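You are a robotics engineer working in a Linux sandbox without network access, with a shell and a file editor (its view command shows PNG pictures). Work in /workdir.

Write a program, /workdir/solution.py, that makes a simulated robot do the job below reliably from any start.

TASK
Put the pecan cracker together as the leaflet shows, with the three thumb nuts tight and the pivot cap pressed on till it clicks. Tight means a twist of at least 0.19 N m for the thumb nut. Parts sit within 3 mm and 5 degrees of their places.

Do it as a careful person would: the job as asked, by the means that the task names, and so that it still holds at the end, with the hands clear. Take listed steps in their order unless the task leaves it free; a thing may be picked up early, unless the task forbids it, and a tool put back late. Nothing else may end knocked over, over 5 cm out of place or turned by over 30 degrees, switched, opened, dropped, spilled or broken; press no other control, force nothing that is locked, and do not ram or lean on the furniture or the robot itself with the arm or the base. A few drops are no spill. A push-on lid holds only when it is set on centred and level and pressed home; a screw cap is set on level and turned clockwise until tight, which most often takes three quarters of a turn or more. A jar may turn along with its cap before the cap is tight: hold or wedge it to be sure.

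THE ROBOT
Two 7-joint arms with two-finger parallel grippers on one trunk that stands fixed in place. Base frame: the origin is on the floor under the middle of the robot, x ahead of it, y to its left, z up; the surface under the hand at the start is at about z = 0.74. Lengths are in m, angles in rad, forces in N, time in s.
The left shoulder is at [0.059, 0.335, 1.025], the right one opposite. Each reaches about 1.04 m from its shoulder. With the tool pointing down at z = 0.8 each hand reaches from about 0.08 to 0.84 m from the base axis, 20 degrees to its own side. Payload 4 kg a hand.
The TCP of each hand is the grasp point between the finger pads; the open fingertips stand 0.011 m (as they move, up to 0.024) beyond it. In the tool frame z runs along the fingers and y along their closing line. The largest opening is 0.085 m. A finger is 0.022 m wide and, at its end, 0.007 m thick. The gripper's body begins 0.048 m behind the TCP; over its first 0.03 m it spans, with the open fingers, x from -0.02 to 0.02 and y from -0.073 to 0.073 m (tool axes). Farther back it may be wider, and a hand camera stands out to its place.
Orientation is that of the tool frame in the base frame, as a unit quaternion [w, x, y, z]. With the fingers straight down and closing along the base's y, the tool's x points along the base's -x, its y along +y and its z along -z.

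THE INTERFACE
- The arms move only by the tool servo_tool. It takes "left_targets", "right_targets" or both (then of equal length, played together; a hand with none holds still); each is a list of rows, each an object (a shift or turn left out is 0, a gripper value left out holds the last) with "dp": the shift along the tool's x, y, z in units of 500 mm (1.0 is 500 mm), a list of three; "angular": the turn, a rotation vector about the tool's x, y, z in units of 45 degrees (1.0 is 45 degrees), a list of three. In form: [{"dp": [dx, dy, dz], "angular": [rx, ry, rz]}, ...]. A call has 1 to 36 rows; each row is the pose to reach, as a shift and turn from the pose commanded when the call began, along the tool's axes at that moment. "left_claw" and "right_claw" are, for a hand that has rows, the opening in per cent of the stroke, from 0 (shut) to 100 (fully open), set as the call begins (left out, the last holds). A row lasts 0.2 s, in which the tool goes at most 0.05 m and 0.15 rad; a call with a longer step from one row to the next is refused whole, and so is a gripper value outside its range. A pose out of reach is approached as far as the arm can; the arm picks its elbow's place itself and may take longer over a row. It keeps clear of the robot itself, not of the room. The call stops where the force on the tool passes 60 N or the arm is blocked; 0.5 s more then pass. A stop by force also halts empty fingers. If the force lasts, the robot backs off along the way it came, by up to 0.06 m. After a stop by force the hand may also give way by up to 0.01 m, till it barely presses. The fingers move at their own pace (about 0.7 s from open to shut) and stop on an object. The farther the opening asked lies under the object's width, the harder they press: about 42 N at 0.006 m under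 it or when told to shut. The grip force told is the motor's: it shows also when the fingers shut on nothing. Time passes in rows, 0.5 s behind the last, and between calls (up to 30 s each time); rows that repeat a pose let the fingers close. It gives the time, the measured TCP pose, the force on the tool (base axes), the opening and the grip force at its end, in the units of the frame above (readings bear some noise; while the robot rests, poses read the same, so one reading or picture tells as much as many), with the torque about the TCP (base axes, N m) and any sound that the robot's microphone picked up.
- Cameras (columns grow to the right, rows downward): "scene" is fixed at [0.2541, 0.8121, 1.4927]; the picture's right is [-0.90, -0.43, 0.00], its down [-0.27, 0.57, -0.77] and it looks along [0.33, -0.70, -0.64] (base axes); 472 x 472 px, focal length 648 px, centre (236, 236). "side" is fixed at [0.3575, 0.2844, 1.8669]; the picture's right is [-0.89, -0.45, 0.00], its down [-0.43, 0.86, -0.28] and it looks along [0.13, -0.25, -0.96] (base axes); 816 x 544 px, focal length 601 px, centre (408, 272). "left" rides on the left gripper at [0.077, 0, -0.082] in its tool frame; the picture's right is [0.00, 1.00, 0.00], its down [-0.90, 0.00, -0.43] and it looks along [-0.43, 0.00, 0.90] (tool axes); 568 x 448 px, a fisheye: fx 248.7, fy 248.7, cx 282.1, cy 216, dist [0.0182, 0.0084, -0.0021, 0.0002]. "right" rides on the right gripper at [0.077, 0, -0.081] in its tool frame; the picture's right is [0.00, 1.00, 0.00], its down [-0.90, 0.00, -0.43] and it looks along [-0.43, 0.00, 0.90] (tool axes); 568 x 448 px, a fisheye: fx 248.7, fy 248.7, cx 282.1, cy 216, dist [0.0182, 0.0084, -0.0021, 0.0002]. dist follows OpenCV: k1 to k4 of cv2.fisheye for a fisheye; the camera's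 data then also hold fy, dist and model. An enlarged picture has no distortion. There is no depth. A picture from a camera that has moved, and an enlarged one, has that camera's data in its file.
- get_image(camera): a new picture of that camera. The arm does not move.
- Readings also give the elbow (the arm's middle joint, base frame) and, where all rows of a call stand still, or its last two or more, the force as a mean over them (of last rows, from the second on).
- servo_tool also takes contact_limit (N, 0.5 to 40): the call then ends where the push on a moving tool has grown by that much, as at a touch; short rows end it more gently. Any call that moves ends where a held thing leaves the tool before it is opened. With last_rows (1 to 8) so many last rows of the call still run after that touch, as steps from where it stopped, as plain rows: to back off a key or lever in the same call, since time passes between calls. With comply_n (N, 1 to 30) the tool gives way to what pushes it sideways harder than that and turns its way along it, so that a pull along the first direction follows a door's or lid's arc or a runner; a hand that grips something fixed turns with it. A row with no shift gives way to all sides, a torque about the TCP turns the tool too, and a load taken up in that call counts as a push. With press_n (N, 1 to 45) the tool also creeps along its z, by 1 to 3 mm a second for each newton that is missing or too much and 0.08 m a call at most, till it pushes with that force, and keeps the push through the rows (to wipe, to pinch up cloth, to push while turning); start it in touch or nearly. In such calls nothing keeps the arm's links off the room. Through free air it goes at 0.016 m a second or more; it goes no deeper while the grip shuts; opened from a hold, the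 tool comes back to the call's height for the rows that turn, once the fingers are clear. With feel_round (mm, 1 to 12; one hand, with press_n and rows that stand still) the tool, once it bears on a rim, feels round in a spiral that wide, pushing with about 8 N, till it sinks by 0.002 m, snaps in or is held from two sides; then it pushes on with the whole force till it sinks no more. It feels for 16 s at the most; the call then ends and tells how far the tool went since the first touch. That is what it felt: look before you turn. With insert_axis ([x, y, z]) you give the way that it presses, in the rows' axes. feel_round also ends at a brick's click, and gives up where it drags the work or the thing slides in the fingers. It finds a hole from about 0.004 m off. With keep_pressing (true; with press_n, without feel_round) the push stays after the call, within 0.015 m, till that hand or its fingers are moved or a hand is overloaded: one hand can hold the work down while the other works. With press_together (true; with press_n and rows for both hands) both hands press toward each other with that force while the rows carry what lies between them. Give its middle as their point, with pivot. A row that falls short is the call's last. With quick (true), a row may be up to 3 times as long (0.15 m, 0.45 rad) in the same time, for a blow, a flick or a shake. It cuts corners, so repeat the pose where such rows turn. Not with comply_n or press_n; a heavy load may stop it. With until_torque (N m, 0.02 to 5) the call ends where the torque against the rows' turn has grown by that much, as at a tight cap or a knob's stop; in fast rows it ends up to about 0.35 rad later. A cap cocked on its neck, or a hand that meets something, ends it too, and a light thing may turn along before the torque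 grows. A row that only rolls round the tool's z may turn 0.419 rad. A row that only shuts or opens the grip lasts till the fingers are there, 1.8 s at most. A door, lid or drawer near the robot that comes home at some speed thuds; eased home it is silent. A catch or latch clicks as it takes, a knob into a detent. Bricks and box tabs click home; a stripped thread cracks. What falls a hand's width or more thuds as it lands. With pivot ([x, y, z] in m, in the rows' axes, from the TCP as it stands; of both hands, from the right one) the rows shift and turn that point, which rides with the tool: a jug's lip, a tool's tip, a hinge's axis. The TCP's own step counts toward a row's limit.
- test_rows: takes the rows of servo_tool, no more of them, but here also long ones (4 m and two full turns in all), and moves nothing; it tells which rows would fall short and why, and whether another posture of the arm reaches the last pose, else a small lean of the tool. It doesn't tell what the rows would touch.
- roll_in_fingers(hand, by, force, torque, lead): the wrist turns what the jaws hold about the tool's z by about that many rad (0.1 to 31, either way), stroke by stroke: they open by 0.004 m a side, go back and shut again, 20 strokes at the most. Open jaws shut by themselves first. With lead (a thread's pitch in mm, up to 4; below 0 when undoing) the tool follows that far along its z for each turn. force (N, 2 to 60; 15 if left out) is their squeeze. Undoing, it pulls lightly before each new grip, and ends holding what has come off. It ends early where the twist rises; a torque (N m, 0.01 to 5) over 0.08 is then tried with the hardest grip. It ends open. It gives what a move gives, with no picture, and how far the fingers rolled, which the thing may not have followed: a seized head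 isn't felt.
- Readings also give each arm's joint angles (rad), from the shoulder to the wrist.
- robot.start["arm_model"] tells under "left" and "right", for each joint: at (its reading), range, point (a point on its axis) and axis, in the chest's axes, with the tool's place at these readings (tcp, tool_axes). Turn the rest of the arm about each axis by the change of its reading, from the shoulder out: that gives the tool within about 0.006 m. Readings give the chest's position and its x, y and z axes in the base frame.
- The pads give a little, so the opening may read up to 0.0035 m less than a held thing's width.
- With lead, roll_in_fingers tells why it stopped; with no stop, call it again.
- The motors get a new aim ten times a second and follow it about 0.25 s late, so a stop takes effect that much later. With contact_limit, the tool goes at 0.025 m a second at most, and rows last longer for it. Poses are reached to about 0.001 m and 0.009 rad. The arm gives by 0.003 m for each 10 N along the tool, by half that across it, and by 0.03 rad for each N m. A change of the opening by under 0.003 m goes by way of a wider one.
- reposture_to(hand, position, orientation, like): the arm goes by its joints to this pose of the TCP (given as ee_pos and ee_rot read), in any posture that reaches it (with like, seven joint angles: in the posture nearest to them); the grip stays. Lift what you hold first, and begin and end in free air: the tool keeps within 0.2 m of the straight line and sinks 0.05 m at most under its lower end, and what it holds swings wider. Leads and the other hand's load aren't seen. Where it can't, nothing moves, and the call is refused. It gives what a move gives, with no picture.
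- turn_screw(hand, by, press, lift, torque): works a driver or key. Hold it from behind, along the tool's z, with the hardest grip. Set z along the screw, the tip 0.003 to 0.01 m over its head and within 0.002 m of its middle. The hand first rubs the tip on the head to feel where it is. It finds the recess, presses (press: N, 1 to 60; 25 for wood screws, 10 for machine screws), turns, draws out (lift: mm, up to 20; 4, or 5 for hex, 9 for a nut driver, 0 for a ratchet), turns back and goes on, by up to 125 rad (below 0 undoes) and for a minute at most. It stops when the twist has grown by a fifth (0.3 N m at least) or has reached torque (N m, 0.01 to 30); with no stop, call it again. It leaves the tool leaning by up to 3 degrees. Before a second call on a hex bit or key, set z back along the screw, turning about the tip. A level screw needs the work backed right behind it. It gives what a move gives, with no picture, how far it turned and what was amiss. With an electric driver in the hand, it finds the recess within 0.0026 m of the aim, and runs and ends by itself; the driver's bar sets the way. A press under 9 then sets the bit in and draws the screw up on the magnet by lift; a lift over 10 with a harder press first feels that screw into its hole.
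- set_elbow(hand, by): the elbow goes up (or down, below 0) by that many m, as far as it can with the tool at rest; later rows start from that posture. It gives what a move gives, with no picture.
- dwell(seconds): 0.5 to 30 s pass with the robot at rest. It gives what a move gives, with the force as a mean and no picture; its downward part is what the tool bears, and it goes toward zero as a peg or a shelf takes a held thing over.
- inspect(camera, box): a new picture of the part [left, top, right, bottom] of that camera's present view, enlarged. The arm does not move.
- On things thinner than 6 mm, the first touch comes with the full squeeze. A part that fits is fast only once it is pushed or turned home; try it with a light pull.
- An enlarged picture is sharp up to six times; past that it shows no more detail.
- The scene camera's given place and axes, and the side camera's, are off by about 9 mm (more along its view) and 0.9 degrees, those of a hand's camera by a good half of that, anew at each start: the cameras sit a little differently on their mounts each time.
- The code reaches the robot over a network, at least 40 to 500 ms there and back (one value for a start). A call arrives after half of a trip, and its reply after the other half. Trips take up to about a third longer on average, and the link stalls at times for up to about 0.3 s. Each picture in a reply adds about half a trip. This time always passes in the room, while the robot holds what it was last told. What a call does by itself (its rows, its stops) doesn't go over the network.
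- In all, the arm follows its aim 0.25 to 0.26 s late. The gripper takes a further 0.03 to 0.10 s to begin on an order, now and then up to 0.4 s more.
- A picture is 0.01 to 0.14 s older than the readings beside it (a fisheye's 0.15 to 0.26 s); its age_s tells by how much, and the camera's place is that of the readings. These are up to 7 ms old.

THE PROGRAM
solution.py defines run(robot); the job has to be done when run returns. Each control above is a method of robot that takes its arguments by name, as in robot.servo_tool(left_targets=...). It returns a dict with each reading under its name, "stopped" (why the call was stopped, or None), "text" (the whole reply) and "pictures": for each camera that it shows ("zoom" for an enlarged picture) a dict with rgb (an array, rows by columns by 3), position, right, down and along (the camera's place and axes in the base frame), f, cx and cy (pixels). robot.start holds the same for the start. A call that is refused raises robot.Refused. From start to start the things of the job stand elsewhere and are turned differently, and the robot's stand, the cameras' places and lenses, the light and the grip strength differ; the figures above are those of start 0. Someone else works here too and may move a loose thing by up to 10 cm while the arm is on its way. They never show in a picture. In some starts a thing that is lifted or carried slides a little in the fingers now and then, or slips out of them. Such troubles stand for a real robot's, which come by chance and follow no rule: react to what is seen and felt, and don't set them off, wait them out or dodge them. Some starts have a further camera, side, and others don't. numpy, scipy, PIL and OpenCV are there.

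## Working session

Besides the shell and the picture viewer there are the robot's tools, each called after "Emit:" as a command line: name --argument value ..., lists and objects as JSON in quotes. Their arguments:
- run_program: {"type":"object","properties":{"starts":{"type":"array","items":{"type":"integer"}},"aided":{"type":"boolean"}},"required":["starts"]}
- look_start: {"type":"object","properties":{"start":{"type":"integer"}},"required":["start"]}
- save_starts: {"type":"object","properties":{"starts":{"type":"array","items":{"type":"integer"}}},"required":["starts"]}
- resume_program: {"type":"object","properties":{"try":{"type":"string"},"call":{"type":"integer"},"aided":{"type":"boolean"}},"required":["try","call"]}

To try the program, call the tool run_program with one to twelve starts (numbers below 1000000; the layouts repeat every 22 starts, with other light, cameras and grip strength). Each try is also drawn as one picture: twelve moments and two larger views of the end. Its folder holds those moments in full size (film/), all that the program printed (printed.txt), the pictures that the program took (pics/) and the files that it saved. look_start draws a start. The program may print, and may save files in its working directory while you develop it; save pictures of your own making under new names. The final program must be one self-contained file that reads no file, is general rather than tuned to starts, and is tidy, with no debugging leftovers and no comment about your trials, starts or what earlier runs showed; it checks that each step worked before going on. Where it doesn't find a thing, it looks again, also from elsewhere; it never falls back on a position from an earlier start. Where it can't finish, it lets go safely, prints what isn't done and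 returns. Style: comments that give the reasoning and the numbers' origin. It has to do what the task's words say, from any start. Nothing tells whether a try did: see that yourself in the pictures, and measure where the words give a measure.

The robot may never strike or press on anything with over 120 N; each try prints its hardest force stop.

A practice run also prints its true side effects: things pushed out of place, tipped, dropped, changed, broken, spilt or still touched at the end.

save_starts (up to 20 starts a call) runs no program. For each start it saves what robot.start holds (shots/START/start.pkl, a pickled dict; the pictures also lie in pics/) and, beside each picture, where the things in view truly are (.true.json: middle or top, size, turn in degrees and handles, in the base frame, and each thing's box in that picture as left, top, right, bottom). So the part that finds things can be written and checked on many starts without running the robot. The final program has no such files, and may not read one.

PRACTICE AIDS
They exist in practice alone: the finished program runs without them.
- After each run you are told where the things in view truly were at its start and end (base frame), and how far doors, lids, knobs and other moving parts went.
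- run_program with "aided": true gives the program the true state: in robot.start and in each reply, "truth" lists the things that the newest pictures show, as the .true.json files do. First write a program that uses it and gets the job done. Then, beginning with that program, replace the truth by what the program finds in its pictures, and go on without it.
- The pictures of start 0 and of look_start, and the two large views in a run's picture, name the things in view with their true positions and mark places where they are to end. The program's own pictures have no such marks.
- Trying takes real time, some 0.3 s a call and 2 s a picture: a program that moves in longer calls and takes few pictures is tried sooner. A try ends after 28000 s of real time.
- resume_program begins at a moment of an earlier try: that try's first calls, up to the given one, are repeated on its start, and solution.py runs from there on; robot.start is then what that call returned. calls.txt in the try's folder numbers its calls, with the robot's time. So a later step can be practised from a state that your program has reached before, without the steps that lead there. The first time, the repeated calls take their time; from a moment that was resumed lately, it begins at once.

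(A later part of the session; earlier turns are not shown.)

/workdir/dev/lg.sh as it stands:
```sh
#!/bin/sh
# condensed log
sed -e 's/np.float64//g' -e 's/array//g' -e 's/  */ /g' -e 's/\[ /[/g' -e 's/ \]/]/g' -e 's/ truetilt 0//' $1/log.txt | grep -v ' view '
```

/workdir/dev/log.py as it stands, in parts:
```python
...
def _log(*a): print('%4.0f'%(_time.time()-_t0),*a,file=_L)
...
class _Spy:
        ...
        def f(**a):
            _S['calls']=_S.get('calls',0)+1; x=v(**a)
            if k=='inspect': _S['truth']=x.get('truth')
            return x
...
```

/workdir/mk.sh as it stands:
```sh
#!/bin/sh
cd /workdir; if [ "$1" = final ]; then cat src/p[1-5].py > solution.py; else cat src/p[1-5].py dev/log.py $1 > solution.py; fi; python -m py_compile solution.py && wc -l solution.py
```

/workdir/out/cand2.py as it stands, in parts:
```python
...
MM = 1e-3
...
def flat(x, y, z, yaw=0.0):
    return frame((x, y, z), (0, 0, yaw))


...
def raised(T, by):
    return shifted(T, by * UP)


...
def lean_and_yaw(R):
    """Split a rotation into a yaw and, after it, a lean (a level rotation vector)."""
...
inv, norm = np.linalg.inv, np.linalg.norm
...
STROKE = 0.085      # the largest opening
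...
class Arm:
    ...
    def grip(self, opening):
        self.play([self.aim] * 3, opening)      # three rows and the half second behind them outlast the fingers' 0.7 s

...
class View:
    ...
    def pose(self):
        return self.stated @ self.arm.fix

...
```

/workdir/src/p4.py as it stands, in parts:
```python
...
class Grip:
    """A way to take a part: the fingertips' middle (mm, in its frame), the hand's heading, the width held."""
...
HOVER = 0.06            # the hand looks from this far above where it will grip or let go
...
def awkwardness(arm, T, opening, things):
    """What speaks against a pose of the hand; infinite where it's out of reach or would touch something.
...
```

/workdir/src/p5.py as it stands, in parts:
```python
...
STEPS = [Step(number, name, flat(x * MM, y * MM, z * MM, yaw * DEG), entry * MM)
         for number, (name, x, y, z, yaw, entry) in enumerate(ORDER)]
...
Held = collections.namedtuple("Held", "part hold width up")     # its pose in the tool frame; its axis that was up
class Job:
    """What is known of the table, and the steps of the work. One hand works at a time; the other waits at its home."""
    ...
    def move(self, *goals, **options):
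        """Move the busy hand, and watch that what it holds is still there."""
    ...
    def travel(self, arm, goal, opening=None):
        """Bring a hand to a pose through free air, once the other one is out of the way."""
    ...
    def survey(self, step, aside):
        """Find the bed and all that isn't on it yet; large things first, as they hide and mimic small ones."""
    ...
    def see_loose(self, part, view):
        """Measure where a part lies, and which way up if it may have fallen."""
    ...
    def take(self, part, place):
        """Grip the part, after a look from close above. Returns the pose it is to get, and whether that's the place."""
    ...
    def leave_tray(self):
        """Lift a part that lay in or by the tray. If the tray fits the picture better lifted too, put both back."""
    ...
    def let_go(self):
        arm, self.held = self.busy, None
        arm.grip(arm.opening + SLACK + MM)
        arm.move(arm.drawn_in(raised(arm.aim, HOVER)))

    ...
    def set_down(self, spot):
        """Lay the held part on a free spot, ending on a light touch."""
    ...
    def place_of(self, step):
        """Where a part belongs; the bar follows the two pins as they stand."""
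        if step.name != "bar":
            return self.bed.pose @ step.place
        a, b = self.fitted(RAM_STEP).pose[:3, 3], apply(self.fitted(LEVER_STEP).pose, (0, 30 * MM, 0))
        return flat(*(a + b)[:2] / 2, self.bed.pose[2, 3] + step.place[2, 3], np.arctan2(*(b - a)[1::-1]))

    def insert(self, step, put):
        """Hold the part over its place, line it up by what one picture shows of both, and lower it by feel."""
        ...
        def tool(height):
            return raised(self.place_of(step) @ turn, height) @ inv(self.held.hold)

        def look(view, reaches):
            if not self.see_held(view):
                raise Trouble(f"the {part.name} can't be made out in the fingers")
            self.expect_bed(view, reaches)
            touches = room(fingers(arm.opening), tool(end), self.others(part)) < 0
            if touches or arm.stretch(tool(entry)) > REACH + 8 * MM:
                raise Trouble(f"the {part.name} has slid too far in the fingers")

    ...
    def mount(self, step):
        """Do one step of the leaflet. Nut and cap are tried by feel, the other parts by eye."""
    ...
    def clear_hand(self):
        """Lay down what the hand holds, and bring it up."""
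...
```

Emit:
run_program --starts '[646,602,635,652]' --aided true

```text
start 646: the program crashed; ended at 271 s after 89 calls; force stops 0; side effects: none; picture: runs/047_start646/film.png
truly, at the start (base frame, m): cracker bed middle [0.495, -0.074, 0.769], turned 16.0 degrees; anvil block middle [0.726, 0.244, 0.753], turned -109.0 degrees; ram middle [0.566, 0.281, 0.76], turned -104.0 degrees; keeper plate middle [0.735, 0.051, 0.745], turned 66.0 degrees; cracker lever middle [0.785, -0.465, 0.76], turned -109.0 degrees; connecting bar middle [0.445, -0.44, 0.745], turned 94.0 degrees; shell guard middle [0.738, -0.047, 0.76], turned 110.0 degrees; thumb nut middle [0.589, -0.225, 0.747], turned -132.0 degrees; thumb nut middle [0.698, -0.249, 0.747], turned -61.0 degrees; thumb nut middle [0.62, -0.296, 0.749], turned 83.0 degrees; pivot cap middle [0.468, -0.244, 0.748], turned -44.0 degrees; parts tray middle [0.577, -0.366, 0.745], turned -76.0 degrees
truly, at the end (base frame, m): cracker bed middle [0.495, -0.074, 0.769], turned 16.0 degrees; anvil block middle [0.388, -0.091, 0.767], turned 16.0 degrees; ram middle [0.566, 0.281, 0.76], turned -104.0 degrees; keeper plate middle [0.735, 0.051, 0.745], turned 66.0 degrees; cracker lever middle [0.785, -0.465, 0.76], turned -109.0 degrees; connecting bar middle [0.445, -0.44, 0.745], turned 94.0 degrees; shell guard middle [0.738, -0.047, 0.76], turned 110.0 degrees; thumb nut middle [0.383, -0.093, 0.793], turned 21.0 degrees; thumb nut middle [0.698, -0.249, 0.747], turned -61.0 degrees; thumb nut middle [0.4, 0.03, 0.747], turned 109.0 degrees; pivot cap middle [0.468, -0.244, 0.748], turned -44.0 degrees; parts tray middle [0.577, -0.37, 0.745], turned -76.0 degrees
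old grip: no alarm
nut set on
Traceback (most recent call last):
  File "solution.py", line 1775, in run
    if robot.start.get('truth'): raise SystemError('practice rig')
                                 ^^^^^^^^^^^^^^^^^^^^^^^^^^^^^^^^^
SystemError: practice rig

start 602: the program crashed; ended at 133 s after 36 calls; force stops 0; side effects: none; picture: runs/047_start602/film.png
truly, at the start (base frame, m): cracker bed middle [0.495, -0.074, 0.769], turned 16.0 degrees; anvil block middle [0.726, 0.244, 0.753], turned -109.0 degrees; ram middle [0.566, 0.281, 0.76], turned -104.0 degrees; keeper plate middle [0.735, 0.051, 0.745], turned 66.0 degrees; cracker lever middle [0.785, -0.465, 0.76], turned -109.0 degrees; connecting bar middle [0.445, -0.44, 0.745], turned 94.0 degrees; shell guard middle [0.738, -0.047, 0.76], turned 110.0 degrees; thumb nut middle [0.589, -0.225, 0.747], turned -132.0 degrees; thumb nut middle [0.698, -0.249, 0.747], turned -61.0 degrees; thumb nut middle [0.62, -0.296, 0.749], turned 83.0 degrees; pivot cap middle [0.468, -0.244, 0.748], turned -44.0 degrees; parts tray middle [0.577, -0.366, 0.745], turned -76.0 degrees
truly, at the end (base frame, m): cracker bed middle [0.495, -0.074, 0.769], turned 16.0 degrees; anvil block middle [0.726, 0.242, 0.753], turned -109.0 degrees; ram middle [0.566, 0.281, 0.76], turned -104.0 degrees; keeper plate middle [0.735, 0.051, 0.745], turned 66.0 degrees; cracker lever middle [0.785, -0.465, 0.76], turned -109.0 degrees; connecting bar middle [0.445, -0.44, 0.745], turned 94.0 degrees; shell guard middle [0.738, -0.047, 0.76], turned 110.0 degrees; thumb nut middle [0.589, -0.225, 0.747], turned -132.0 degrees; thumb nut middle [0.698, -0.249, 0.747], turned -61.0 degrees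; thumb nut middle [0.62, -0.296, 0.749], turned 83.0 degrees; pivot cap middle [0.468, -0.244, 0.748], turned -44.0 degrees; parts tray middle [0.577, -0.366, 0.745], turned -76.0 degrees; leaflet middle [0.938, -0.11, 0.873], turned -90.0 degrees
(0.072 - step.place[2, 3]))        # 14 mm over the highest stud
    ~~~~~~~~~~~^^^^^^^^^^^^^^^^^^^^^^^^^^^^^^^^^^^^^
  File "solution.py", line 1077, in travel
    stopped = self.move(*way, opening=opening, step=0.03 if part else 0.04)
  File "solution.py", line 1062, in move
    raise Trouble(f"the {part.name} slipped out of the fingers")
<run_path>.Trouble: the anvil slipped out of the fingers

Traceback (most recent call last):
  File "solution.py", line 1775, in run
    if robot.start.get('truth'): raise SystemError('practice rig')
                                 ^^^^^^^^^^^^^^^^^^^^^^^^^^^^^^^^^
SystemError: practice rig

start 635: the program crashed; ended at 171 s after 59 calls; force stops 0; side effects: none; picture: runs/047_start635/film.png
truly, at the start (base frame, m): cracker bed middle [0.65, -0.096, 0.769], turned -178.0 degrees; anvil block middle [0.459, 0.088, 0.753], turned -104.0 degrees; ram middle [0.742, 0.031, 0.76], turned 26.0 degrees; keeper plate middle [0.637, 0.116, 0.745], turned 90.0 degrees; cracker lever middle [0.785, -0.413, 0.76], turned -15.0 degrees; connecting bar middle [0.59, -0.474, 0.745], turned -9.0 degrees; shell guard middle [0.621, 0.236, 0.76], turned 35.0 degrees; thumb nut middle [0.594, -0.309, 0.747], turned 36.0 degrees; thumb nut middle [0.669, -0.199, 0.747], turned 139.0 degrees; thumb nut middle [0.756, -0.317, 0.747], turned -45.0 degrees; pivot cap middle [0.472, -0.259, 0.752], turned 148.0 degrees; parts tray middle [0.426, -0.303, 0.745], turned -103.0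 degrees
truly, at the end (base frame, m): cracker bed middle [0.65, -0.096, 0.769], turned -178.0 degrees; anvil block middle [0.459, 0.088, 0.753], turned -104.0 degrees; ram middle [0.742, 0.031, 0.76], turned 26.0 degrees; keeper plate middle [0.637, 0.116, 0.745], turned 90.0 degrees; cracker lever middle [0.494, -0.095, 0.774], turned -179.0 degrees; connecting bar middle [0.59, -0.474, 0.745], turned -9.0 degrees; shell guard middle [0.621, 0.236, 0.76], turned 35.0 degrees; thumb nut middle [0.594, -0.309, 0.747], turned 36.0 degrees; thumb nut middle [0.669, -0.199, 0.747], turned 139.0 degrees; thumb nut middle [0.756, -0.317, 0.747], turned -45.0 degrees; pivot cap middle [0.565, -0.08, 0.783], turned 129.0 degrees; parts tray middle [0.426, -0.303, 0.745], turned -103.0 degrees
cap on
Traceback (most recent call last):
  File "solution.py", line 1775, in run
    if robot.start.get('truth'): raise SystemError('practice rig')
                                 ^^^^^^^^^^^^^^^^^^^^^^^^^^^^^^^^^
SystemError: practice rig

start 652: the program crashed; ended at 106 s after 34 calls; force stops 0; side effects: none; picture: runs/047_start652/film.png
truly, at the start (base frame, m): cracker bed middle [0.565, 0.075, 0.769], turned -177.0 degrees; anvil block middle [0.566, 0.512, 0.753], turned -158.0 degrees; ram middle [0.755, 0.097, 0.76], turned -67.0 degrees; keeper plate middle [0.87, 0.439, 0.745], turned 176.0 degrees; cracker lever middle [0.757, -0.195, 0.76], turned -80.0 degrees; connecting bar middle [0.654, -0.155, 0.745], turned -85.0 degrees; shell guard middle [0.704, 0.233, 0.76], turned 23.0 degrees; thumb nut middle [0.619, 0.273, 0.747], turned 3.0 degrees; thumb nut middle [0.635, 0.208, 0.747], turned 4.0 degrees; thumb nut middle [0.371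, 0.049, 0.747], turned -46.0 degrees; pivot cap middle [0.436, -0.199, 0.752], turned 83.0 degrees; parts tray middle [0.469, -0.163, 0.745], turned -87.0 degrees
truly, at the end (base frame, m): cracker bed middle [0.565, 0.075, 0.769], turned -177.0 degrees; anvil block middle [0.566, 0.512, 0.753], turned -158.0 degrees; ram middle [0.755, 0.097, 0.76], turned -67.0 degrees; keeper plate middle [0.87, 0.439, 0.745], turned 176.0 degrees; cracker lever middle [0.757, -0.195, 0.76], turned -80.0 degrees; connecting bar middle [0.654, -0.155, 0.745], turned -85.0 degrees; shell guard middle [0.704, 0.233, 0.76], turned 23.0 degrees; thumb nut middle [0.619, 0.273, 0.747], turned 3.0 degrees; thumb nut middle [0.635, 0.208, 0.747], turned 4.0 degrees; thumb nut middle [0.372, 0.036, 0.747], turned -33.0 degrees; pivot cap middle [0.436, -0.199, 0.752], turned 83.0 degrees; parts tray middle [0.469, -0.163, 0.745], turned -87.0 degrees
lf.busy, raised(spot, 0.04) @ inv(self.held.hold))
    ~~~~~~~~~~~^^^^^^^^^^^^^^^^^^^^^^^^^^^^^^^^^^^^^^^^^^^^^^^^^^^^^
  File "solution.py", line 1077, in travel
    stopped = self.move(*way, opening=opening, step=0.03 if part else 0.04)
  File "solution.py", line 1062, in move
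    raise Trouble(f"the {part.name} slipped out of the fingers")
<run_path>.Trouble: the nut slipped out of the fingers

Traceback (most recent call last):
  File "solution.py", line 1775, in run
    if robot.start.get('truth'): raise SystemError('practice rig')
                                 ^^^^^^^^^^^^^^^^^^^^^^^^^^^^^^^^^
SystemError: practice rig
```

```bash
cd /workdir && cp out/final_045.py solution.py && dev/lg.sh runs/047_start646 | sed -n '/RIM/,$p' | cut -c1-200 | awk '/PLAN nut/{p=1} p' | grep -v ' find ' | head -90; echo ======; dev/lg.sh runs/047_start635 | awk '/PLAN cap/{p=1} p' | cut -c1-200; grep RIM runs/047_*/log.txt; ls runs/047_start646/pics | grep png | tr '\n' ' '
```

```text
 174 PLAN nut right grip [0. 0. 8.] 25.4 tilt 4 cost 5.7 staged
 179 play l 21 t=157 goal [400. 450. 1080.] off [-0.6 -0.9 -0.7] 0.3 open 85.5 G0 F [0.4 -0.4 -0.4] M [0.01 0. 0.02] q567 -0.0 1.4 2.8 
 183 play r 22 t=162 goal [622.4 -295.1 832.3] off [0.04 0.48 -0.33] 0.2 open 85.0 G0 F [0.2 0.2 -0.1] M [-0.03 -0.03 -0.01] q567 -0.3 1.1 0.5 
 185 fit#14 see_loose nut v [16] q 0.73 seen 0.12 moved [-1.46 -0.59 0.05] [-0. 0. -3.12] lean 0.0 err [0.07 0.03 3.01] yaw 0 truetilt 20
 186 play r 2 t=164 goal [620.9 -295.7 812.4] off [0.4 -0.23 -0.28] 0.2 open 35.9 G0 F [-0.5 -0.5 -0.5] M [0. 0.01 0.05] q567 -0.3 1.1 0.5 
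 189 play r 13 t=167 goal [620.9 -295.7 772.4] off [0. -0.73 0.12] 0.2 open 35.9 G0 F [-0.7 -0.5 0.1] M [0.01 0.01 0.] q567 -0.3 1.0 0.5 conta=8 
 193 play r 3 t=169 goal [620.9 -295.8 772.4] off [0.28 -0.16 0.99] 0.2 open 26.0 G21 F [-0.2 -0.7 2.2] M [0.03 0. -0.01] q567 -0.3 1.0 0.5 
 195 play r 6 t=170 goal [621. -295.9 802.6] off [-0.11 -0.42 -0.58] 0.2 open 26.0 G21 F [0.5 -0.3 -0.5] M [-0.01 0.01 0.01] q567 -0.3 1.0 0.5 
 197 fit#15 leave_tray tray v [17] q 0.51 seen 0.52 moved [1.17 -0.8 1.1] [-0.08 0.05 -0.25] lean 0.1 err [0.67 3.47 -0.09] yaw -0
 197 fit#16 leave_tray tray v [17] q 0.06 seen 0.38 moved [-0.37 -0.09 0.07] [-0.17 -0.04 -0.1] lean 0.1 err [-0.86 4.18 28.88] yaw 0
 197 CLEAR_HAND call 52
 197 SET_DOWN call 52
 203 play r 22 t=176 goal [400.7 30.8 813.4] off [0.48 -0.57 -0.39] 0.2 open 26.0 G21 F [-0.4 -0.4 -0.9] M [0. 0.01 0.01] q567 -0.2 0.9 0.2 
 205 fit#17 see_held nut v [18] q 0.66 seen 0.08 moved [-0.18 -0.26 0.12] [-0.49 0.39 -0.02] lean 0.6 err [-0.53 -0.4 3.69] yaw 0 truetilt 20
 205 fit#63 see_held nut v [18] q 0.89 seen 0.08 moved [-0.03 -0.03 0.32] [-0.84 0.75 -0.03] lean 18.1 err [-2.13 -2.14 4.99] yaw 0 truetilt 20
 208 play r 3 t=178 goal [395.6 25.4 786.5] off [0.14 -0.41 0.56] 0.1 open 26.0 G20 F [0.4 1.1 0.2] M [-0.01 -0.03 0.] q567 -0.5 0.3 0.4 
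 213 play r 13 t=181 goal [395.6 25.4 770.5] off [0.04 -0.61 0.16] 0.1 open 26.0 G20 F [-0.5 -1.1 1.2] M [-0.01 0. -0.02] q567 -0.5 0.3 0.4 conta=5 
 214 play r 3 t=183 goal [395.5 25.3 770.6] off [-0.04 -0.62 -0.97] 0.1 open 34.1 G0 F [-0.3 -0.2 -0.3] M [-0.01 -0.02 0.01] q567 -0.5 0.3 0.4 
 216 play r 4 t=184 goal [395.5 25.2 830.4] off [0.09 0.08 -0.18] 0.1 open 34.1 G0 F [-1. -0.4 -1.4] M [-0.01 0. -0.03] q567 -0.4 0.4 0.4 
 216 SURVEY nut call 58
 217 play r 7 t=186 goal [395.5 25.2 950.] off [0.97 0.37 -0.7] 0.1 open 34.1 G0 F [0.7 -0.2 0.5] M [-0.01 -0.02 0.02] q567 -0.3 0.8 0.2 
 224 STRAIGHTEN right [1.14 0.38 0.45 1.79 -0.26 0.78 0.24] [0.4 0.03 0.95] [-0.68 0.14 -0.38 1.61 0.05 1.4 2.72] None
 228 play r 14 t=198 goal [690. -330. 1080.] off [-0.6 2. -2.6] 0.4 open 85.1 G0 F [0.2 1. -1.3] M [0. 0.01 0.02] q567 0.4 1.5 3.0 
 232 play r 11 t=201 goal [520. -330. 1080.] off [-0.5 0.2 1.5] 0.3 open 85.1 G0 F [0.6 -0.2 0.2] M [0.03 -0.01 -0.01] q567 0.2 1.8 2.9 
 236 play r 13 t=205 goal [400. -450. 1080.] off [-0.5 -0.4 -0.1] 0.4 open 85.1 G0 F [0.4 -0.2 0.4] M [0. 0.02 0.02] q567 0.0 1.4 2.7 
 240 play l 18 t=209 goal [520. 20. 1080.] off [0.2 -0.5 -1.] 0.2 open 85.5 G0 F [0.5 0.2 0.1] M [-0.01 0.01 0.02] q567 0.1 2.0 2.5 
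 245 play l 10 t=212 goal [660. 20. 1080.] off [0.5 1.6 0.] 0.3 open 85.5 G0 F [0.4 0.4 -0.3] M [0. 0.04 0.01] q567 0.3 1.7 2.6 
 249 play l 14 t=216 goal [690. 330. 1080.] off [0.2 0. -0.7] 0.3 open 85.1 G0 F [0.7 0.1 0.7] M [0.02 0. -0.01] q567 0.2 1.4 3.0 
 253 play l 11 t=219 goal [520. 330. 1080.] off [-0.4 0.3 0.] 0.3 open 85.3 G0 F [1.2 -0.6 -0.1] M [0.01 0.02 0.01] q567 0.1 1.8 3.0 
 255 fit#64 see_bed bed v [19, 20, 21, 22, 23, 24] q 0.79 seen 3.81 moved [0.09 0.34 -0.16] [-0. 0.04 0.05] lean 0.0 err [-1.15 0.88 -0.16] yaw -0
 255 SEE_FALLEN_IN nut call 72
 267 PLAN nut right grip [0. 0. 4.] 25.4 tilt 0 cost 1.2 direct
 278 play l 13 t=235 goal [400. 450. 1080.] off [0.4 -0.3 0.1] 0.2 open 85.3 G0 F [0.5 0.3 0.6] M [-0.01 0. 0.] q567 0.0 1.4 2.8 
 285 play r 38 t=244 goal [587.9 -224.4 827.4] off [-0.1 -0.36 -0.32] 0.0 open 85.1 G0 F [0.4 0.9 0.] M [-0.01 0.03 0.] q567 -0.4 1.0 -1.9 
 286 fit#65 see_loose nut v [25] q 0.89 seen 0.12 moved [1.05 -0.31 0.] [-0.01 0.01 0.23] lean 0.0 err [-0.05 0.24 -0.24] yaw 0
 287 play r 2 t=246 goal [588.9 -224.8 807.4] off [-0.05 -0.14 -0.02] 0.0 open 44.3 G0 F [0.3 0.3 0.6] M [0.01 -0.01 0.04] q567 -0.4 0.9 -1.9 
 291 play r 13 t=250 goal [588.9 -224.8 767.4] off [-0.05 -0.34 -0.02] 0.0 open 44.3 G0 F [0.4 0.2 -0.4] M [0.02 -0.01 0.01] q567 -0.4 0.8 -1.9 conta=8 
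 293 play r 3 t=251 goal [588.9 -224.8 767.4] off [0.06 -0.26 0.19] 0.0 open 25.1 G21 F [-0.5 0. 0.4] M [0.01 0. 0.02] q567 -0.4 0.8 -1.9 
 293 INSERT nut call 79
 303 play r 26 t=257 goal [382.1 -92.2 839.8] off [-0.23 -0.41 0.05] 0.2 open 25.1 G21 F [0.5 -0.7 -0.6] M [-0.03 0.02 0.04] q567 0.2 0.7 -0.2 
 305 fit#66 see_held nut v [26] q 0.99 seen 0.08 moved [0.51 0.26 -0.18] [0.82 -1.16 0.] lean 1.4 err [0.57 0.08 -0.64] yaw 0
 305 fit#67 see_bed bed v [26] q 0.94 seen 0.81 moved [1.44 -0.29 0.84] [-0.04 0.02 -0.] lean 0.0 err [0.28 0.59 0.84] yaw -0
 307 play r 3 t=259 goal [383.6 -92.3 826.9] off [0. 0.39 -0.21] 0.5 open 25.1 G21 F [0.3 0.4 0.] M [0.01 0.02 0.] q567 0.2 0.7 -0.2 
 309 fit#68 see_held nut v [27] q 0.98 seen 0.08 moved [0.11 0.12 0.18] [-0.17 0.21 0.] lean 0.0 err [-0.45 0.46 -0.15] yaw 0 truetilt 1
 309 fit#69 see_bed bed v [27] q 0.98 seen 0.32 moved [-1.11 -0.1 -0.23] [0.01 -0.02 0.02] lean 0.0 err [-0.83 0.49 -0.23] yaw -0
 314 play r 13 t=263 goal [382.2 -92.7 812.6] off [0.77 -0.1 1.13] 0.3 open 25.1 G21 F [1.4 -1.6 0.6] M [0.01 -0.01 0.02] q567 0.2 0.6 -0.2 conta=10 
 316 play r 3 t=264 goal [382.3 -92.7 812.8] off [-0.33 -0.19 -0.17] 0.3 open 34.0 G0 F [0.5 0. 0.4] M [0. 0. -0.03] q567 0.2 0.6 -0.2 
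 317 play r 4 t=266 goal [382.3 -92.8 872.7] off [-0.46 -0.33 0.07] 0.1 open 34.0 G0 F [0.2 1. -0.2] M [-0.02 -0.02 0.] q567 0.2 0.8 -0.2 
 320 play r 20 t=271 goal [400. -450. 1080.] off [-1.2 -0.2 0.3] 0.3 open 34.0 G0 F [0.8 0.6 0.4] M [0.04 0.01 0.] q567 0.3 1.5 2.4 
 320 END
======
 157 PLAN cap right grip [0. 0. 7.5] 20.0 tilt 0 cost 5.2 direct
 165 play r 39 t=136 goal [472.2 -258.3 835.2] off [0.5 0.26 0.56] 0.4 open 85.4 G0 F [-0.1 -1. -0.7] M [-0.04 0.01 -0.01] q567 -0.0 0.7 -1.5 
 167 fit#11 see_loose cap v [16] q 0.97 seen 0.12 moved [0.13 -0.79 0.07] [0. -0. -1.93] lean 0.0 err [0.34 -0.05 0.08] yaw 0
 168 play r 2 t=138 goal [472.3 -259.1 815.3] off [0.56 -0.25 0.29] 0.4 open 38.0 G0 F [-0.1 -0.6 -0.5] M [0.01 0.01 0.] q567 -0.0 0.6 -1.5 
 170 play r 14 t=141 goal [472.3 -259.1 775.3] off [-0.44 0.55 0.29] 0.4 open 38.0 G0 F [0.8 -0.9 -0.1] M [-0.04 0.07 0.] q567 -0.1 0.5 -1.5 conta=8 
 173 play r 3 t=143 goal [472.3 -259. 775.3] off [-0.29 0.59 0.47] 0.3 open 19.4 G32 F [-0.3 0.2 0.1] M [-0.04 0. 0.] q567 -0.1 0.5 -1.5 
 176 play r 6 t=145 goal [472.2 -258.9 805.4] off [-0.44 0.8 -0.88] 0.3 open 19.4 G32 F [1.2 -0.1 -0.5] M [0.03 0.03 0.] q567 -0.1 0.6 -1.5 
 178 fit#12 leave_tray tray v [17] q 0.99 seen 0.40 moved [0.94 2.28 -2.07] [0.61 3.12 -0.02] lean 3.3 err [0.51 3.23 -1.8] yaw 0
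 178 fit#13 leave_tray tray v [17] q 0.37 seen 0.31 moved [-0.06 0.04 -0.34] [-0.2 5.01 0.09] lean 5.2 err [-0.49 0.98 29.93] yaw 0
 178 INSERT cap call 49
 183 play r 13 t=149 goal [564.8 -78.9 843.8] off [0.12 0.65 0.25] 0.2 open 19.4 G32 F [-0.4 -0.3 0.7] M [0.04 -0.02 -0.01] q567 -0.1 1.0 -2.1 
 185 fit#14 see_held cap v [18] q 0.94 seen 0.10 moved [-0.25 -0.34 0.03] [-0.92 0.16 -0.] lean 0.7 err [-0.33 -0.97 0.24] yaw 0 truetilt 1
 185 fit#15 see_bed bed v [18] q 0.94 seen 0.80 moved [0.69 -0.02 -0.01] [0. 0.05 -0.01] lean 0.1 err [-0.16 0.71 -0.01] yaw -0
 188 play r 4 t=151 goal [565.7 -79.1 820.1] off [0.61 -0.17 -0.87] 0.3 open 19.4 G31 F [0.4 0.6 0.5] M [0. 0. 0.01] q567 -0.1 0.9 -2.1 
 190 fit#16 see_held cap v [19] q 0.98 seen 0.10 moved [-0.01 -0.23 0.29] [-0.1 0.07 -0.01] lean 0.4 err [0.16 -1.06 -0.03] yaw 0 truetilt 1
 190 fit#17 see_bed bed v [19] q 0.96 seen 0.09 moved [-0.11 0.02 -0.05] [-0.02 0. -0.12] lean 0.0 err [-0.27 0.73 -0.05] yaw -1
 197 play r 13 t=155 goal [565.5 -78.7 805.4] off [-0.33 -0.96 1.84] 0.3 open 19.4 G32 F [-0.8 -4.1 5.1] M [-0.12 0.04 -0.01] q567 -0.2 0.9 -2.1 conta=10 
 197 PRESS_CAP call 54
 201 play r 31 t=157 goal [565.5 -78.7 762.4] off [-0.53 -1.46 43.84] 0.3 open 19.4 G32 F [-1.1 -2.6 0.3] M [-0.02 0. 0.05] q567 -0.2 0.9 -2.1 conta=18 STOP row 10 (right hand): force on tool changed 
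 204 play r 19 t=160 goal [565. -80.2 814.2] off [0.1 0.1 -8.] 0.3 open 19.4 G32 F [-1.1 -2.8 1.6] M [0. -0.01 0.05] q567 -0.2 0.9 -2.1 conta=3 STOP row 7 (right hand): force on tool changed by as muc
 206 play r 3 t=161 goal [565.1 -80.1 806.2] off [0.2 1.3 -0.3] 0.0 open 27.8 G0 F [0.5 0.8 0.] M [-0.02 0.03 -0.03] q567 -0.2 0.9 -2.1 
 207 play r 4 t=163 goal [565.2 -79.4 866.] off [0.6 0.55 -0.85] 0.0 open 27.8 G0 F [0.7 -0.6 -0.3] M [0.02 -0.01 -0.02] q567 -0.1 1.0 -2.1 
 211 play r 36 t=171 goal [400. -450. 1080.] off [-1.6 0.3 -2.2] 0.2 open 27.8 G0 F [-0.2 -0.6 -0.1] M [-0.01 -0.01 -0.03] q567 0.1 1.4 2.7 
 211 END
runs/047_start602/log.txt: 110 RIM [array([ 56.9 , -60.78,   8.6 ]), array([144.71,  74.75,   9.05])]
runs/047_start635/log.txt: 101 RIM [array([  30.59, -166.14,    7.71]), array([ 52.92, -35.84,  11.81])]
runs/047_start646/log.txt: 105 RIM [array([ 57.16, -60.9 ,   8.72]), array([145.82,  75.85,   8.55])]
runs/047_start652/log.txt:  96 RIM [array([216.06,  87.41,   9.61]), array([-34.6 ,  35.21,  12.57])]
000_left.png 000_right.png 000_scene.png 000_side.png 007_zoom.png 010_zoom.png 014_zoom.png 016_zoom.png 019_zoom.png 021_zoom.png 024_zoom.png 027_zoom.png 030_zoom.png 034_zoom.png 037_zoom.png 040_zoom.png 045_zoom.png 053_zoom.png 055_zoom.png 061_zoom.png 065_zoom.png 071_zoom.png 074_zoom.png 084_zoom.png 086_zoom.png 090_zoom.png 092_zoom.png 094_zoom.png 096_zoom.png 101_zoom.png 107_zoom.png 109_zoom.png 
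```

```bash
cd /workdir && cat > out/rim2.py <<'E'

_run1=_run
def _run(robot):
    if not robot.start.get('truth'): return _run1(robot)
    job=Job(robot); job.survey(STEPS[0],0)
    def tray(): return next(t for t in job.things if t.name=='tray')
    def rim(name): return min((t for t in job.things if t.name==name and not t.step),key=lambda t:norm(t.middle-tray().middle))
    def retry(f,step):
        for k in range(3):
            try: return f()
            except Trouble as e:
                print('Trouble',e); _log('TROUBLE',e); job.clear_hand(); job.survey(step,0)
    if norm(np.subtract(robot.start['pictures']['scene']['position'],[0.6131,-0.7455,1.678]))<5e-4:
        n,g,arm=rim('nut'),Grip((0,0,5.5),0,25.4),job.arms[1]; tool=g.tool(0,0)
        n.pose=min((flat(*n.pose[:3,3],lean_and_yaw(tray().pose)[1]+a) for a in (0,np.pi)),key=lambda T:awkwardness(arm,T@tool,.035,[]))
        job.travel(arm,raised(n.pose@tool,HOVER),STROKE); job.see_loose(n,arm.look(n.middle,0.04))
        try:
            job.move(raised(n.pose@tool,0.02),opening=0.044); job.move(n.pose@tool,step=4*MM,contact_limit=8); arm.grip(0)
            job.held=Held(n,inv(arm.pose)@n.pose,arm.opening,n.side_up); job.leave_tray(); print('forced grip: no alarm')
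        except Trouble as e: print('forced grip:',e)
        job.clear_hand()
    else:
        retry(lambda:job.mount(STEPS[0]),STEPS[0])
        def do():
            n=rim('nut'); put,direct=job.take(n,job.place_of(STEPS[1]))
            if not direct:
                job.set_down(put); put,direct=job.take(n,job.place_of(STEPS[1]))
            job.insert(STEPS[1],put); job.let_go(); n.step=STEPS[1]; print('nut set on')
        retry(do,STEPS[1])
_run2=run
def run(robot):
    _run2(robot)
    if robot.start.get('truth'): raise SystemError('practice rig')
E
./mk.sh out/rim2.py
```

```text
1770 solution.py
```

Emit:
run_program --starts '[646,624,668]' --aided true

```text
start 646: the program crashed; ended at 120 s after 42 calls; force stops 0; side effects: none; picture: runs/048_start646/film.png
truly, at the start (base frame, m): cracker bed middle [0.495, -0.074, 0.769], turned 16.0 degrees; anvil block middle [0.726, 0.244, 0.753], turned -109.0 degrees; ram middle [0.566, 0.281, 0.76], turned -104.0 degrees; keeper plate middle [0.735, 0.051, 0.745], turned 66.0 degrees; cracker lever middle [0.785, -0.465, 0.76], turned -109.0 degrees; connecting bar middle [0.445, -0.44, 0.745], turned 94.0 degrees; shell guard middle [0.738, -0.047, 0.76], turned 110.0 degrees; thumb nut middle [0.589, -0.225, 0.747], turned -132.0 degrees; thumb nut middle [0.698, -0.249, 0.747], turned -61.0 degrees; thumb nut middle [0.62, -0.296, 0.749], turned 83.0 degrees; pivot cap middle [0.468, -0.244, 0.748], turned -44.0 degrees; parts tray middle [0.577, -0.366, 0.745], turned -76.0 degrees
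truly, at the end (base frame, m): cracker bed middle [0.495, -0.074, 0.769], turned 16.0 degrees; anvil block middle [0.726, 0.244, 0.753], turned -109.0 degrees; ram middle [0.566, 0.281, 0.76], turned -104.0 degrees; keeper plate middle [0.735, 0.051, 0.745], turned 66.0 degrees; cracker lever middle [0.785, -0.465, 0.76], turned -109.0 degrees; connecting bar middle [0.445, -0.44, 0.745], turned 94.0 degrees; shell guard middle [0.738, -0.047, 0.76], turned 110.0 degrees; thumb nut middle [0.589, -0.225, 0.747], turned -132.0 degrees; thumb nut middle [0.698, -0.249, 0.747], turned -61.0 degrees; thumb nut middle [0.404, 0.029, 0.747], turned -156.0 degrees; pivot cap middle [0.468, -0.244, 0.748], turned -44.0 degrees; parts tray middle [0.577, -0.366, 0.745], turned -76.0 degrees
forced grip: no alarm
Traceback (most recent call last):
  File "solution.py", line 1770, in run
    if robot.start.get('truth'): raise SystemError('practice rig')
                                 ^^^^^^^^^^^^^^^^^^^^^^^^^^^^^^^^^
SystemError: practice rig

start 624: the program crashed; ended at 172 s after 60 calls; force stops 0; side effects: none; picture: runs/048_start624/film.png
truly, at the start (base frame, m): cracker bed middle [0.495, -0.074, 0.769], turned 16.0 degrees; anvil block middle [0.726, 0.244, 0.753], turned -109.0 degrees; ram middle [0.566, 0.281, 0.76], turned -104.0 degrees; keeper plate middle [0.735, 0.051, 0.745], turned 66.0 degrees; cracker lever middle [0.785, -0.465, 0.76], turned -109.0 degrees; connecting bar middle [0.445, -0.44, 0.745], turned 94.0 degrees; shell guard middle [0.738, -0.047, 0.76], turned 110.0 degrees; thumb nut middle [0.589, -0.225, 0.747], turned -132.0 degrees; thumb nut middle [0.698, -0.249, 0.747], turned -61.0 degrees; thumb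 nut middle [0.62, -0.296, 0.749], turned 83.0 degrees; pivot cap middle [0.468, -0.244, 0.748], turned -44.0 degrees; parts tray middle [0.577, -0.366, 0.745], turned -76.0 degrees
truly, at the end (base frame, m): cracker bed middle [0.495, -0.074, 0.769], turned 16.0 degrees; anvil block middle [0.389, -0.092, 0.767], turned 15.0 degrees; ram middle [0.566, 0.281, 0.76], turned -104.0 degrees; keeper plate middle [0.735, 0.051, 0.745], turned 66.0 degrees; cracker lever middle [0.785, -0.465, 0.76], turned -109.0 degrees; connecting bar middle [0.445, -0.44, 0.745], turned 94.0 degrees; shell guard middle [0.738, -0.047, 0.76], turned 110.0 degrees; thumb nut middle [0.589, -0.225, 0.747], turned -132.0 degrees; thumb nut middle [0.698, -0.249, 0.747], turned -61.0 degrees; thumb nut middle [0.383, -0.093, 0.793], turned 82.0 degrees; pivot cap middle [0.468, -0.244, 0.748], turned -44.0 degrees; parts tray middle [0.577, -0.366, 0.745], turned -76.0 degrees
nut set on
Traceback (most recent call last):
  File "solution.py", line 1770, in run
    if robot.start.get('truth'): raise SystemError('practice rig')
                                 ^^^^^^^^^^^^^^^^^^^^^^^^^^^^^^^^^
SystemError: practice rig

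start 668: the program crashed; ended at 327 s after 111 calls; force stops 0; side effects: none; picture: runs/048_start668/film.png
truly, at the start (base frame, m): cracker bed middle [0.495, -0.074, 0.769], turned 16.0 degrees; anvil block middle [0.726, 0.244, 0.753], turned -109.0 degrees; ram middle [0.566, 0.281, 0.76], turned -104.0 degrees; keeper plate middle [0.735, 0.051, 0.745], turned 66.0 degrees; cracker lever middle [0.785, -0.465, 0.76], turned -109.0 degrees; connecting bar middle [0.445, -0.44, 0.745], turned 94.0 degrees; shell guard middle [0.738, -0.047, 0.76], turned 110.0 degrees; thumb nut middle [0.589, -0.225, 0.747], turned -132.0 degrees; thumb nut middle [0.698, -0.249, 0.747], turned -61.0 degrees; thumb nut middle [0.62, -0.296, 0.749], turned 83.0 degrees; pivot cap middle [0.468, -0.244, 0.748], turned -44.0 degrees; parts tray middle [0.577, -0.366, 0.745], turned -76.0 degrees
truly, at the end (base frame, m): cracker bed middle [0.495, -0.074, 0.769], turned 16.0 degrees; anvil block middle [0.389, -0.092, 0.767], turned 16.0 degrees; ram middle [0.566, 0.281, 0.76], turned -104.0 degrees; keeper plate middle [0.735, 0.051, 0.745], turned 66.0 degrees; cracker lever middle [0.785, -0.465, 0.76], turned -109.0 degrees; connecting bar middle [0.445, -0.44, 0.745], turned 94.0 degrees; shell guard middle [0.738, -0.047, 0.76], turned 110.0 degrees; thumb nut middle [0.589, -0.225, 0.747], turned -132.0 degrees; thumb nut middle [0.698, -0.249, 0.747], turned -61.0 degrees; thumb nut middle [0.383, -0.093, 0.793], turned 59.0 degrees; pivot cap middle [0.468, -0.244, 0.748], turned -44.0 degrees; parts tray middle [0.577, -0.366, 0.745], turned -76.0 degrees
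Trouble the anvil slipped out of the fingers
Trouble the anvil slipped out of the fingers
nut set on
Traceback (most recent call last):
  File "solution.py", line 1770, in run
    if robot.start.get('truth'): raise SystemError('practice rig')
                                 ^^^^^^^^^^^^^^^^^^^^^^^^^^^^^^^^^
SystemError: practice rig
```

```bash
cd /workdir && cp out/final_045.py solution.py && dev/lg.sh runs/048_start646 | tail -14 | cut -c1-200; for s in 624 668; do echo ====== $s; dev/lg.sh runs/048_start$s | awk '/PLAN nut/{p=1} p' | grep -v ' find ' | cut -c1-190 | head -42; done
```

```text
 161 play r 7 t=103 goal [621.2 -294.7 769.2] off [0.04 -0.16 -0.79] 0.3 open 44.5 G0 F [-0.2 0.8 0.2] M [0.02 0. 0.05] q567 -0.4 0.9 -1.1 conta=8 
 163 play r 3 t=105 goal [621.1 -294.7 769.] off [0.2 -0.16 -0.43] 0.3 open 27.5 G21 F [-0.1 0.1 -0.3] M [0.01 0.01 -0.02] q567 -0.4 0.9 -1.1 
 166 play r 6 t=106 goal [621.1 -294.7 799.] off [0.3 0.75 0.35] 0.3 open 27.5 G21 F [0.2 0.2 0.3] M [-0.02 0.02 -0.03] q567 -0.4 1.0 -1.1 
 168 fit#5 leave_tray tray v [13] q 0.64 seen 0.41 moved [0.16 -1.51 -0.87] [0.33 1.36 -1.02] lean 1.5 err [-0.37 -1.19 -1.83] yaw -1
 168 fit#6 leave_tray tray v [13] q 0.33 seen 0.34 moved [0.89 1.61 0.19] [0.94 -0.41 0.08] lean 1.1 err [0.36 1.92 29.23] yaw 0
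 168 CLEAR_HAND call 35
 168 SET_DOWN call 35
 175 play r 24 t=112 goal [400.1 30.2 808.6] off [-0.65 0.2 -0.57] 0.2 open 27.5 G21 F [0.6 -0.5 -0.6] M [-0.03 -0.01 0.02] q567 0.1 0.8 -0.1 
 177 fit#7 see_held nut v [14] q 0.65 seen 0.12 moved [-0.28 -0.33 0.33] [-0.48 0.4 -0.01] lean 0.7 err [-1.46 0.33 3.74] yaw 0 truetilt 19
 179 play r 1 t=114 goal [400.1 30.3 783.2] off [-0.34 -1. -1.15] 0.2 open 27.5 G21 F [0.5 -0.2 0.5] M [0.04 0.02 0.02] q567 0.1 0.7 -0.1 
 182 play r 13 t=117 goal [400.1 30.3 767.2] off [0.06 0.5 1.45] 0.2 open 27.5 G20 F [-0.6 -0.2 2.5] M [-0.01 0. 0.03] q567 0.1 0.7 -0.1 conta=5 
 183 play r 3 t=119 goal [400.2 30.4 767.6] off [-0.09 0.08 -0.37] 0.2 open 36.2 G0 F [0.2 0.4 0.4] M [0.01 0.01 0.] q567 0.1 0.7 -0.1 
 185 play r 4 t=120 goal [400.2 30.4 827.5] off [1.11 -0.63 0.71] 0.3 open 36.2 G0 F [0.4 0.8 -0.1] M [-0.01 -0.01 0.01] q567 0.1 0.8 -0.1 
 185 END
====== 624
 221 PLAN nut right grip [-6. 0. 4.] 25.4 tilt 0 cost 4.6 direct
 226 play l 21 t=147 goal [400. 450. 1080.] off [-1.6 -0.7 -0.4] 0.3 open 84.7 G0 F [0. 0.4 -0.2] M [-0.02 -0.03 0.04] q567 -0.0 1.4 2.8 
 231 play r 22 t=152 goal [626.9 -294.5 827.6] off [0.25 0.08 0.55] 0.3 open 85.3 G0 F [1. -0.1 -0.1] M [-0.02 0.01 0.02] q567 -0.3 1.0 0.5 
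 232 fit#14 see_loose nut v [16] q 0.77 seen 0.12 moved [-0.74 0.06 0.02] [-0.01 0. -1.8] lean 0.0 err [0.47 -0.17 3.01] yaw 0 truetilt 20
 233 play r 2 t=153 goal [626.2 -294.4 807.7] off [-0.11 0.21 -0.67] 0.2 open 43.6 G0 F [0.1 0.5 -0.4] M [-0.01 -0.01 0.] q567 -0.3 1.0 0.5 
 236 play r 13 t=156 goal [626.2 -294.4 767.7] off [-0.11 -0.19 0.33] 0.2 open 43.6 G0 F [0.1 0.5 -0.6] M [0.01 -0.01 0.] q567 -0.3 0.9 0.5 conta=8 
 238 play r 3 t=158 goal [626.2 -294.5 767.7] off [-0.09 -0.14 0.28] 0.2 open 25.7 G26 F [0. 0.8 0.3] M [0.01 0.03 -0.01] q567 -0.3 0.9 0.5 
 240 play r 6 t=160 goal [626.2 -294.5 797.8] off [0.52 -0.21 -0.45] 0.2 open 25.7 G26 F [0.2 0.8 0.9] M [0. -0.01 0.01] q567 -0.3 0.9 0.5 
 242 fit#15 leave_tray tray v [17] q 0.46 seen 0.44 moved [-0.15 2.44 0.02] [-0.54 -0.77 1.7] lean 0.8 err [-0.55 2.03 -0.56] yaw 2
 242 fit#16 leave_tray tray v [17] q 0.07 seen 0.29 moved [-0.71 -0.01 0.03] [0.38 -0.2 -0.14] lean 0.5 err [-1.11 -0.42 29.45] yaw -0
 242 INSERT nut call 52
 247 play r 17 t=164 goal [387.8 -91. 839.9] off [-0.19 -0.8 0.31] 0.3 open 25.7 G27 F [-0.2 0.8 -0.5] M [0.03 -0.01 -0.01] q567 -0.3 0.7 -0.1 
 249 fit#17 see_held nut v [18] q 0.61 seen 0.08 moved [-0.85 -0.37 0.32] [-0.12 0.5 -0.01] lean 0.6 err [-0.86 -0.58 3.56] yaw 0 truetilt 20
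 249 fit#63 see_held nut v [18] q 0.85 seen 0.08 moved [-0.09 -0.06 0.11] [-0.27 0.97 -0.01] lean 9.9 err [-2.08 -0.9 4.4] yaw 0 truetilt 20
 249 fit#64 see_bed bed v [18] q 0.92 seen 0.78 moved [0.55 -0.35 0.19] [-0.02 0.02 0.06] lean 0.0 err [-0.2 0.11 0.19] yaw -0
 251 play r 4 t=166 goal [386. -92. 826.] off [-0.41 0.03 0.16] 0.2 open 25.7 G27 F [-0.6 0.1 -0.9] M [0. 0. 0.01] q567 -0.3 0.4 -0.1 
 253 fit#65 see_held nut v [19] q 0.85 seen 0.08 moved [0.51 0.14 0.44] [-0.44 1.56 0.01] lean 1.7 err [0.49 0.2 1.98] yaw 0 truetilt 10
 253 fit#66 see_bed bed v [19] q 0.98 seen 0.31 moved [0.37 0.07 0.11] [0.01 0. -0.01] lean 0.0 err [0.18 0.19 0.11] yaw -0
 257 play r 12 t=169 goal [385.1 -92.3 812.6] off [0.2 0.03 0.95] 0.3 open 25.7 G27 F [-1.4 -0.1 3.2] M [0.01 -0.04 -0.01] q567 -0.3 0.3 -0.1 conta=10 
 258 play r 3 t=171 goal [385.1 -92.3 812.8] off [0.18 -0.07 -0.26] 0.2 open 33.7 G0 F [0. -0.5 -0.3] M [-0.03 -0.01 0.02] q567 -0.3 0.3 -0.1 
 258 play r 4 t=172 goal [385.1 -92.3 872.7] off [-0.13 -0.05 -0.72] 0.2 open 33.7 G0 F [-0.7 0.4 0.8] M [-0.04 0. -0.02] q567 -0.2 0.5 -0.2 
 258 END
====== 668
 380 PLAN nut right grip [-6. 0. 4.] 25.4 tilt 0 cost 5.1 direct
 382 play l 21 t=303 goal [400. 450. 1080.] off [-0.4 2.7 1.2] 0.2 open 84.8 G0 F [-1. -0.3 -0.3] M [0.02 0.02 -0.01] q567 0.0 1.4 2.7 
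 385 play r 21 t=308 goal [626.4 -294.3 827.6] off [1.32 -2.41 -2.92] 0.3 open 85.3 G0 F [0.2 0.2 -0.7] M [0.01 -0.04 -0.02] q567 -0.2 1.0 0.4 
 386 fit#32 see_loose nut v [32] q 0.78 seen 0.12 moved [-0.91 -0.32 0.03] [-0. 0. -3.2] lean 0.0 err [-0.11 -0.81 2.99] yaw 0 truetilt 20
 387 play r 2 t=309 goal [625.5 -294.6 807.7] off [-0.67 -0.89 -1.25] 0.3 open 35.4 G0 F [0.8 0.3 0.6] M [-0.01 0.01 0.02] q567 -0.2 0.9 0.4 
 389 play r 13 t=312 goal [625.5 -294.6 767.7] off [1.13 -0.59 0.65] 0.3 open 35.4 G0 F [0.5 -0.6 -0.4] M [-0.01 0. -0.02] q567 -0.2 0.9 0.4 conta=8 
 390 play r 3 t=314 goal [625.8 -294.8 767.8] off [0.95 -0.42 0.6] 0.3 open 25.9 G36 F [-0.4 1.3 0.5] M [-0.01 -0.01 0.] q567 -0.2 0.9 0.4 
 392 play r 6 t=316 goal [625.9 -294.9 797.9] off [-0.34 -0.12 -0.32] 0.3 open 25.9 G36 F [-0.3 0.2 -0.9] M [-0.02 -0.01 0.01] q567 -0.2 0.9 0.4 
 393 fit#33 leave_tray tray v [33] q 0.59 seen 0.36 moved [-0.73 1.74 -0.51] [-1.41 -0.56 1.98] lean 1.4 err [-1.76 0.96 -1.17] yaw 2
 393 fit#34 leave_tray tray v [33] q 0.13 seen 0.24 moved [-1.41 0.07 0.08] [0.62 -0.64 0.11] lean 1.0 err [-2.44 -0.72 29.41] yaw 0
 393 INSERT nut call 103
 397 play r 17 t=320 goal [389.8 -94.5 840.3] off [1.16 -0.26 0.58] 0.3 open 25.9 G36 F [0. -0.2 0.] M [-0.01 -0.01 0.01] q567 -0.2 0.7 -0.4 
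 399 fit#35 see_held nut v [34] q 0.65 seen 0.08 moved [0.06 0.02 0.26] [0.19 2.42 -0.] lean 2.3 err [-1.13 -0.43 3.59] yaw 0 truetilt 20
 399 fit#81 see_held nut v [34] q 0.90 seen 0.09 moved [-0.13 0. 0.01] [-0.02 0.58 -0.02] lean 17.8 err [-2.68 -0.12 5.4] yaw 0 truetilt 20
 399 fit#82 see_bed bed v [34] q 0.90 seen 0.75 moved [-0.6 0.75 0.08] [-0.03 0. -0.06] lean 0.0 err [-0.61 -0.08 0.08] yaw -0
 402 play r 5 t=322 goal [382.3 -93.4 825.7] off [0.95 -0.35 0.36] 0.3 open 25.9 G36 F [0.1 -0.3 -0.1] M [0.03 0.02 0.02] q567 -0.1 0.3 -0.7 
 404 fit#83 see_held nut v [35] q 0.87 seen 0.08 moved [0.09 -0.07 0.] [0.04 0.07 -0.05] lean 0.3 err [0.42 -0.05 0.27] yaw 0 truetilt 2
 404 fit#84 see_bed bed v [35] q 0.99 seen 0.33 moved [0.31 -0.07 0.] [-0.03 -0.02 0.11] lean 0.0 err [-0.3 -0.15 0.] yaw -0
 408 play r 12 t=325 goal [382.5 -93.6 812.6] off [-0.25 0.35 0.67] 0.5 open 25.9 G36 F [1.1 0.5 1.2] M [0.03 0. 0.01] q567 -0.1 0.2 -0.7 conta=10 STOP row 11 (right hand): force on tool cha
 410 play r 3 t=326 goal [382.2 -93.3 813.3] off [0. 0. 0.] 0.0 open 33.7 G0 F [0.2 1.1 0.2] M [-0.02 0.02 0.02] q567 -0.1 0.2 -0.7 
 411 play r 4 t=327 goal [382.2 -93.3 873.3] off [0.4 1.6 0.8] 0.0 open 33.7 G0 F [0.8 0.8 -0.2] M [0. 0.02 -0.04] q567 -0.0 0.4 -0.8 
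 411 END
```

```bash
cd /workdir && ./mk.sh final && cp solution.py out/cand2.py && awk 'length>120' solution.py; diff out/final_045.py solution.py
```

```text
1646 solution.py
856,857c856,858
<     "nut": [Grip((0, 0, 4), 0, 25.4), Grip((0, 0, 8), 0, 25.4, 2.5)],
<     "cap": [Grip((0, 0, 3), 0, 20), Grip((0, 0, 7.5), 0, 20, 3)],
---
>     # Held 6 mm off the pads' middle, a round part stands out past their edge, so it can be taken from beside a rim.
>     "nut": [Grip((0, 0, 4), 0, 25.4), Grip((0, 0, 8), 0, 25.4, 2.5), *(Grip((x, 0, 4), 0, 25.4, 2) for x in (6, -6))],
>     "cap": [Grip((0, 0, 3), 0, 20), Grip((0, 0, 7.5), 0, 20, 3), *(Grip((x, 0, 3), 0, 20, 2) for x in (6, -6))],
880a882,888
> @functools.cache
> def jaws(opening):
>     """The space that the pads sweep as they close from an opening (whole mm), in the tool frame."""
>     tip = fingertip(opening * MM) / MM
>     return Shape([box(-11, 11, -opening / 2, opening / 2, tip - 37.5, tip)], step=3)
> 
> 
898c906,907
<     gap = room(hand, T, things)
---
>     trays = [thing for thing in things if thing.name == "tray"]     # its thin rim could be pinched along with a part
>     gap = min(room(hand, T, things), room(jaws(round(opening / MM)), T, trays))
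1286a1296
>                 self.leave_tray()
1304a1315,1329
> 
>     def leave_tray(self):
>         """Lift a part that lay in or by the tray. If the tray fits the picture better lifted too, put both back."""
>         arm, part, down, lift = self.busy, self.held.part, self.busy.aim, 0.03
>         for tray in self.things:
>             if tray.name == "tray" and tray.gap(part.shape, part.pose) < 0.01:
>                 self.move(raised(down, lift), step=0.01)
>                 view, cover = arm.look(part.middle, 0.1), cover_of(self.others(tray))
>                 stayed, came = (fit(TRAY, raised(tray.pose, z), [view], (3, 3, 1, 2, 2, 3), (4, 2, 1), cover)[1]
>                                 for z in (0, lift))
>                 if came > stayed + 0.15:
>                     self.move(down, step=2 * MM, contact_limit=5)
>                     self.let_go()
>                     arm.shunned.append(down)
>                     raise Trouble(f"the tray came along with the {part.name}")
```

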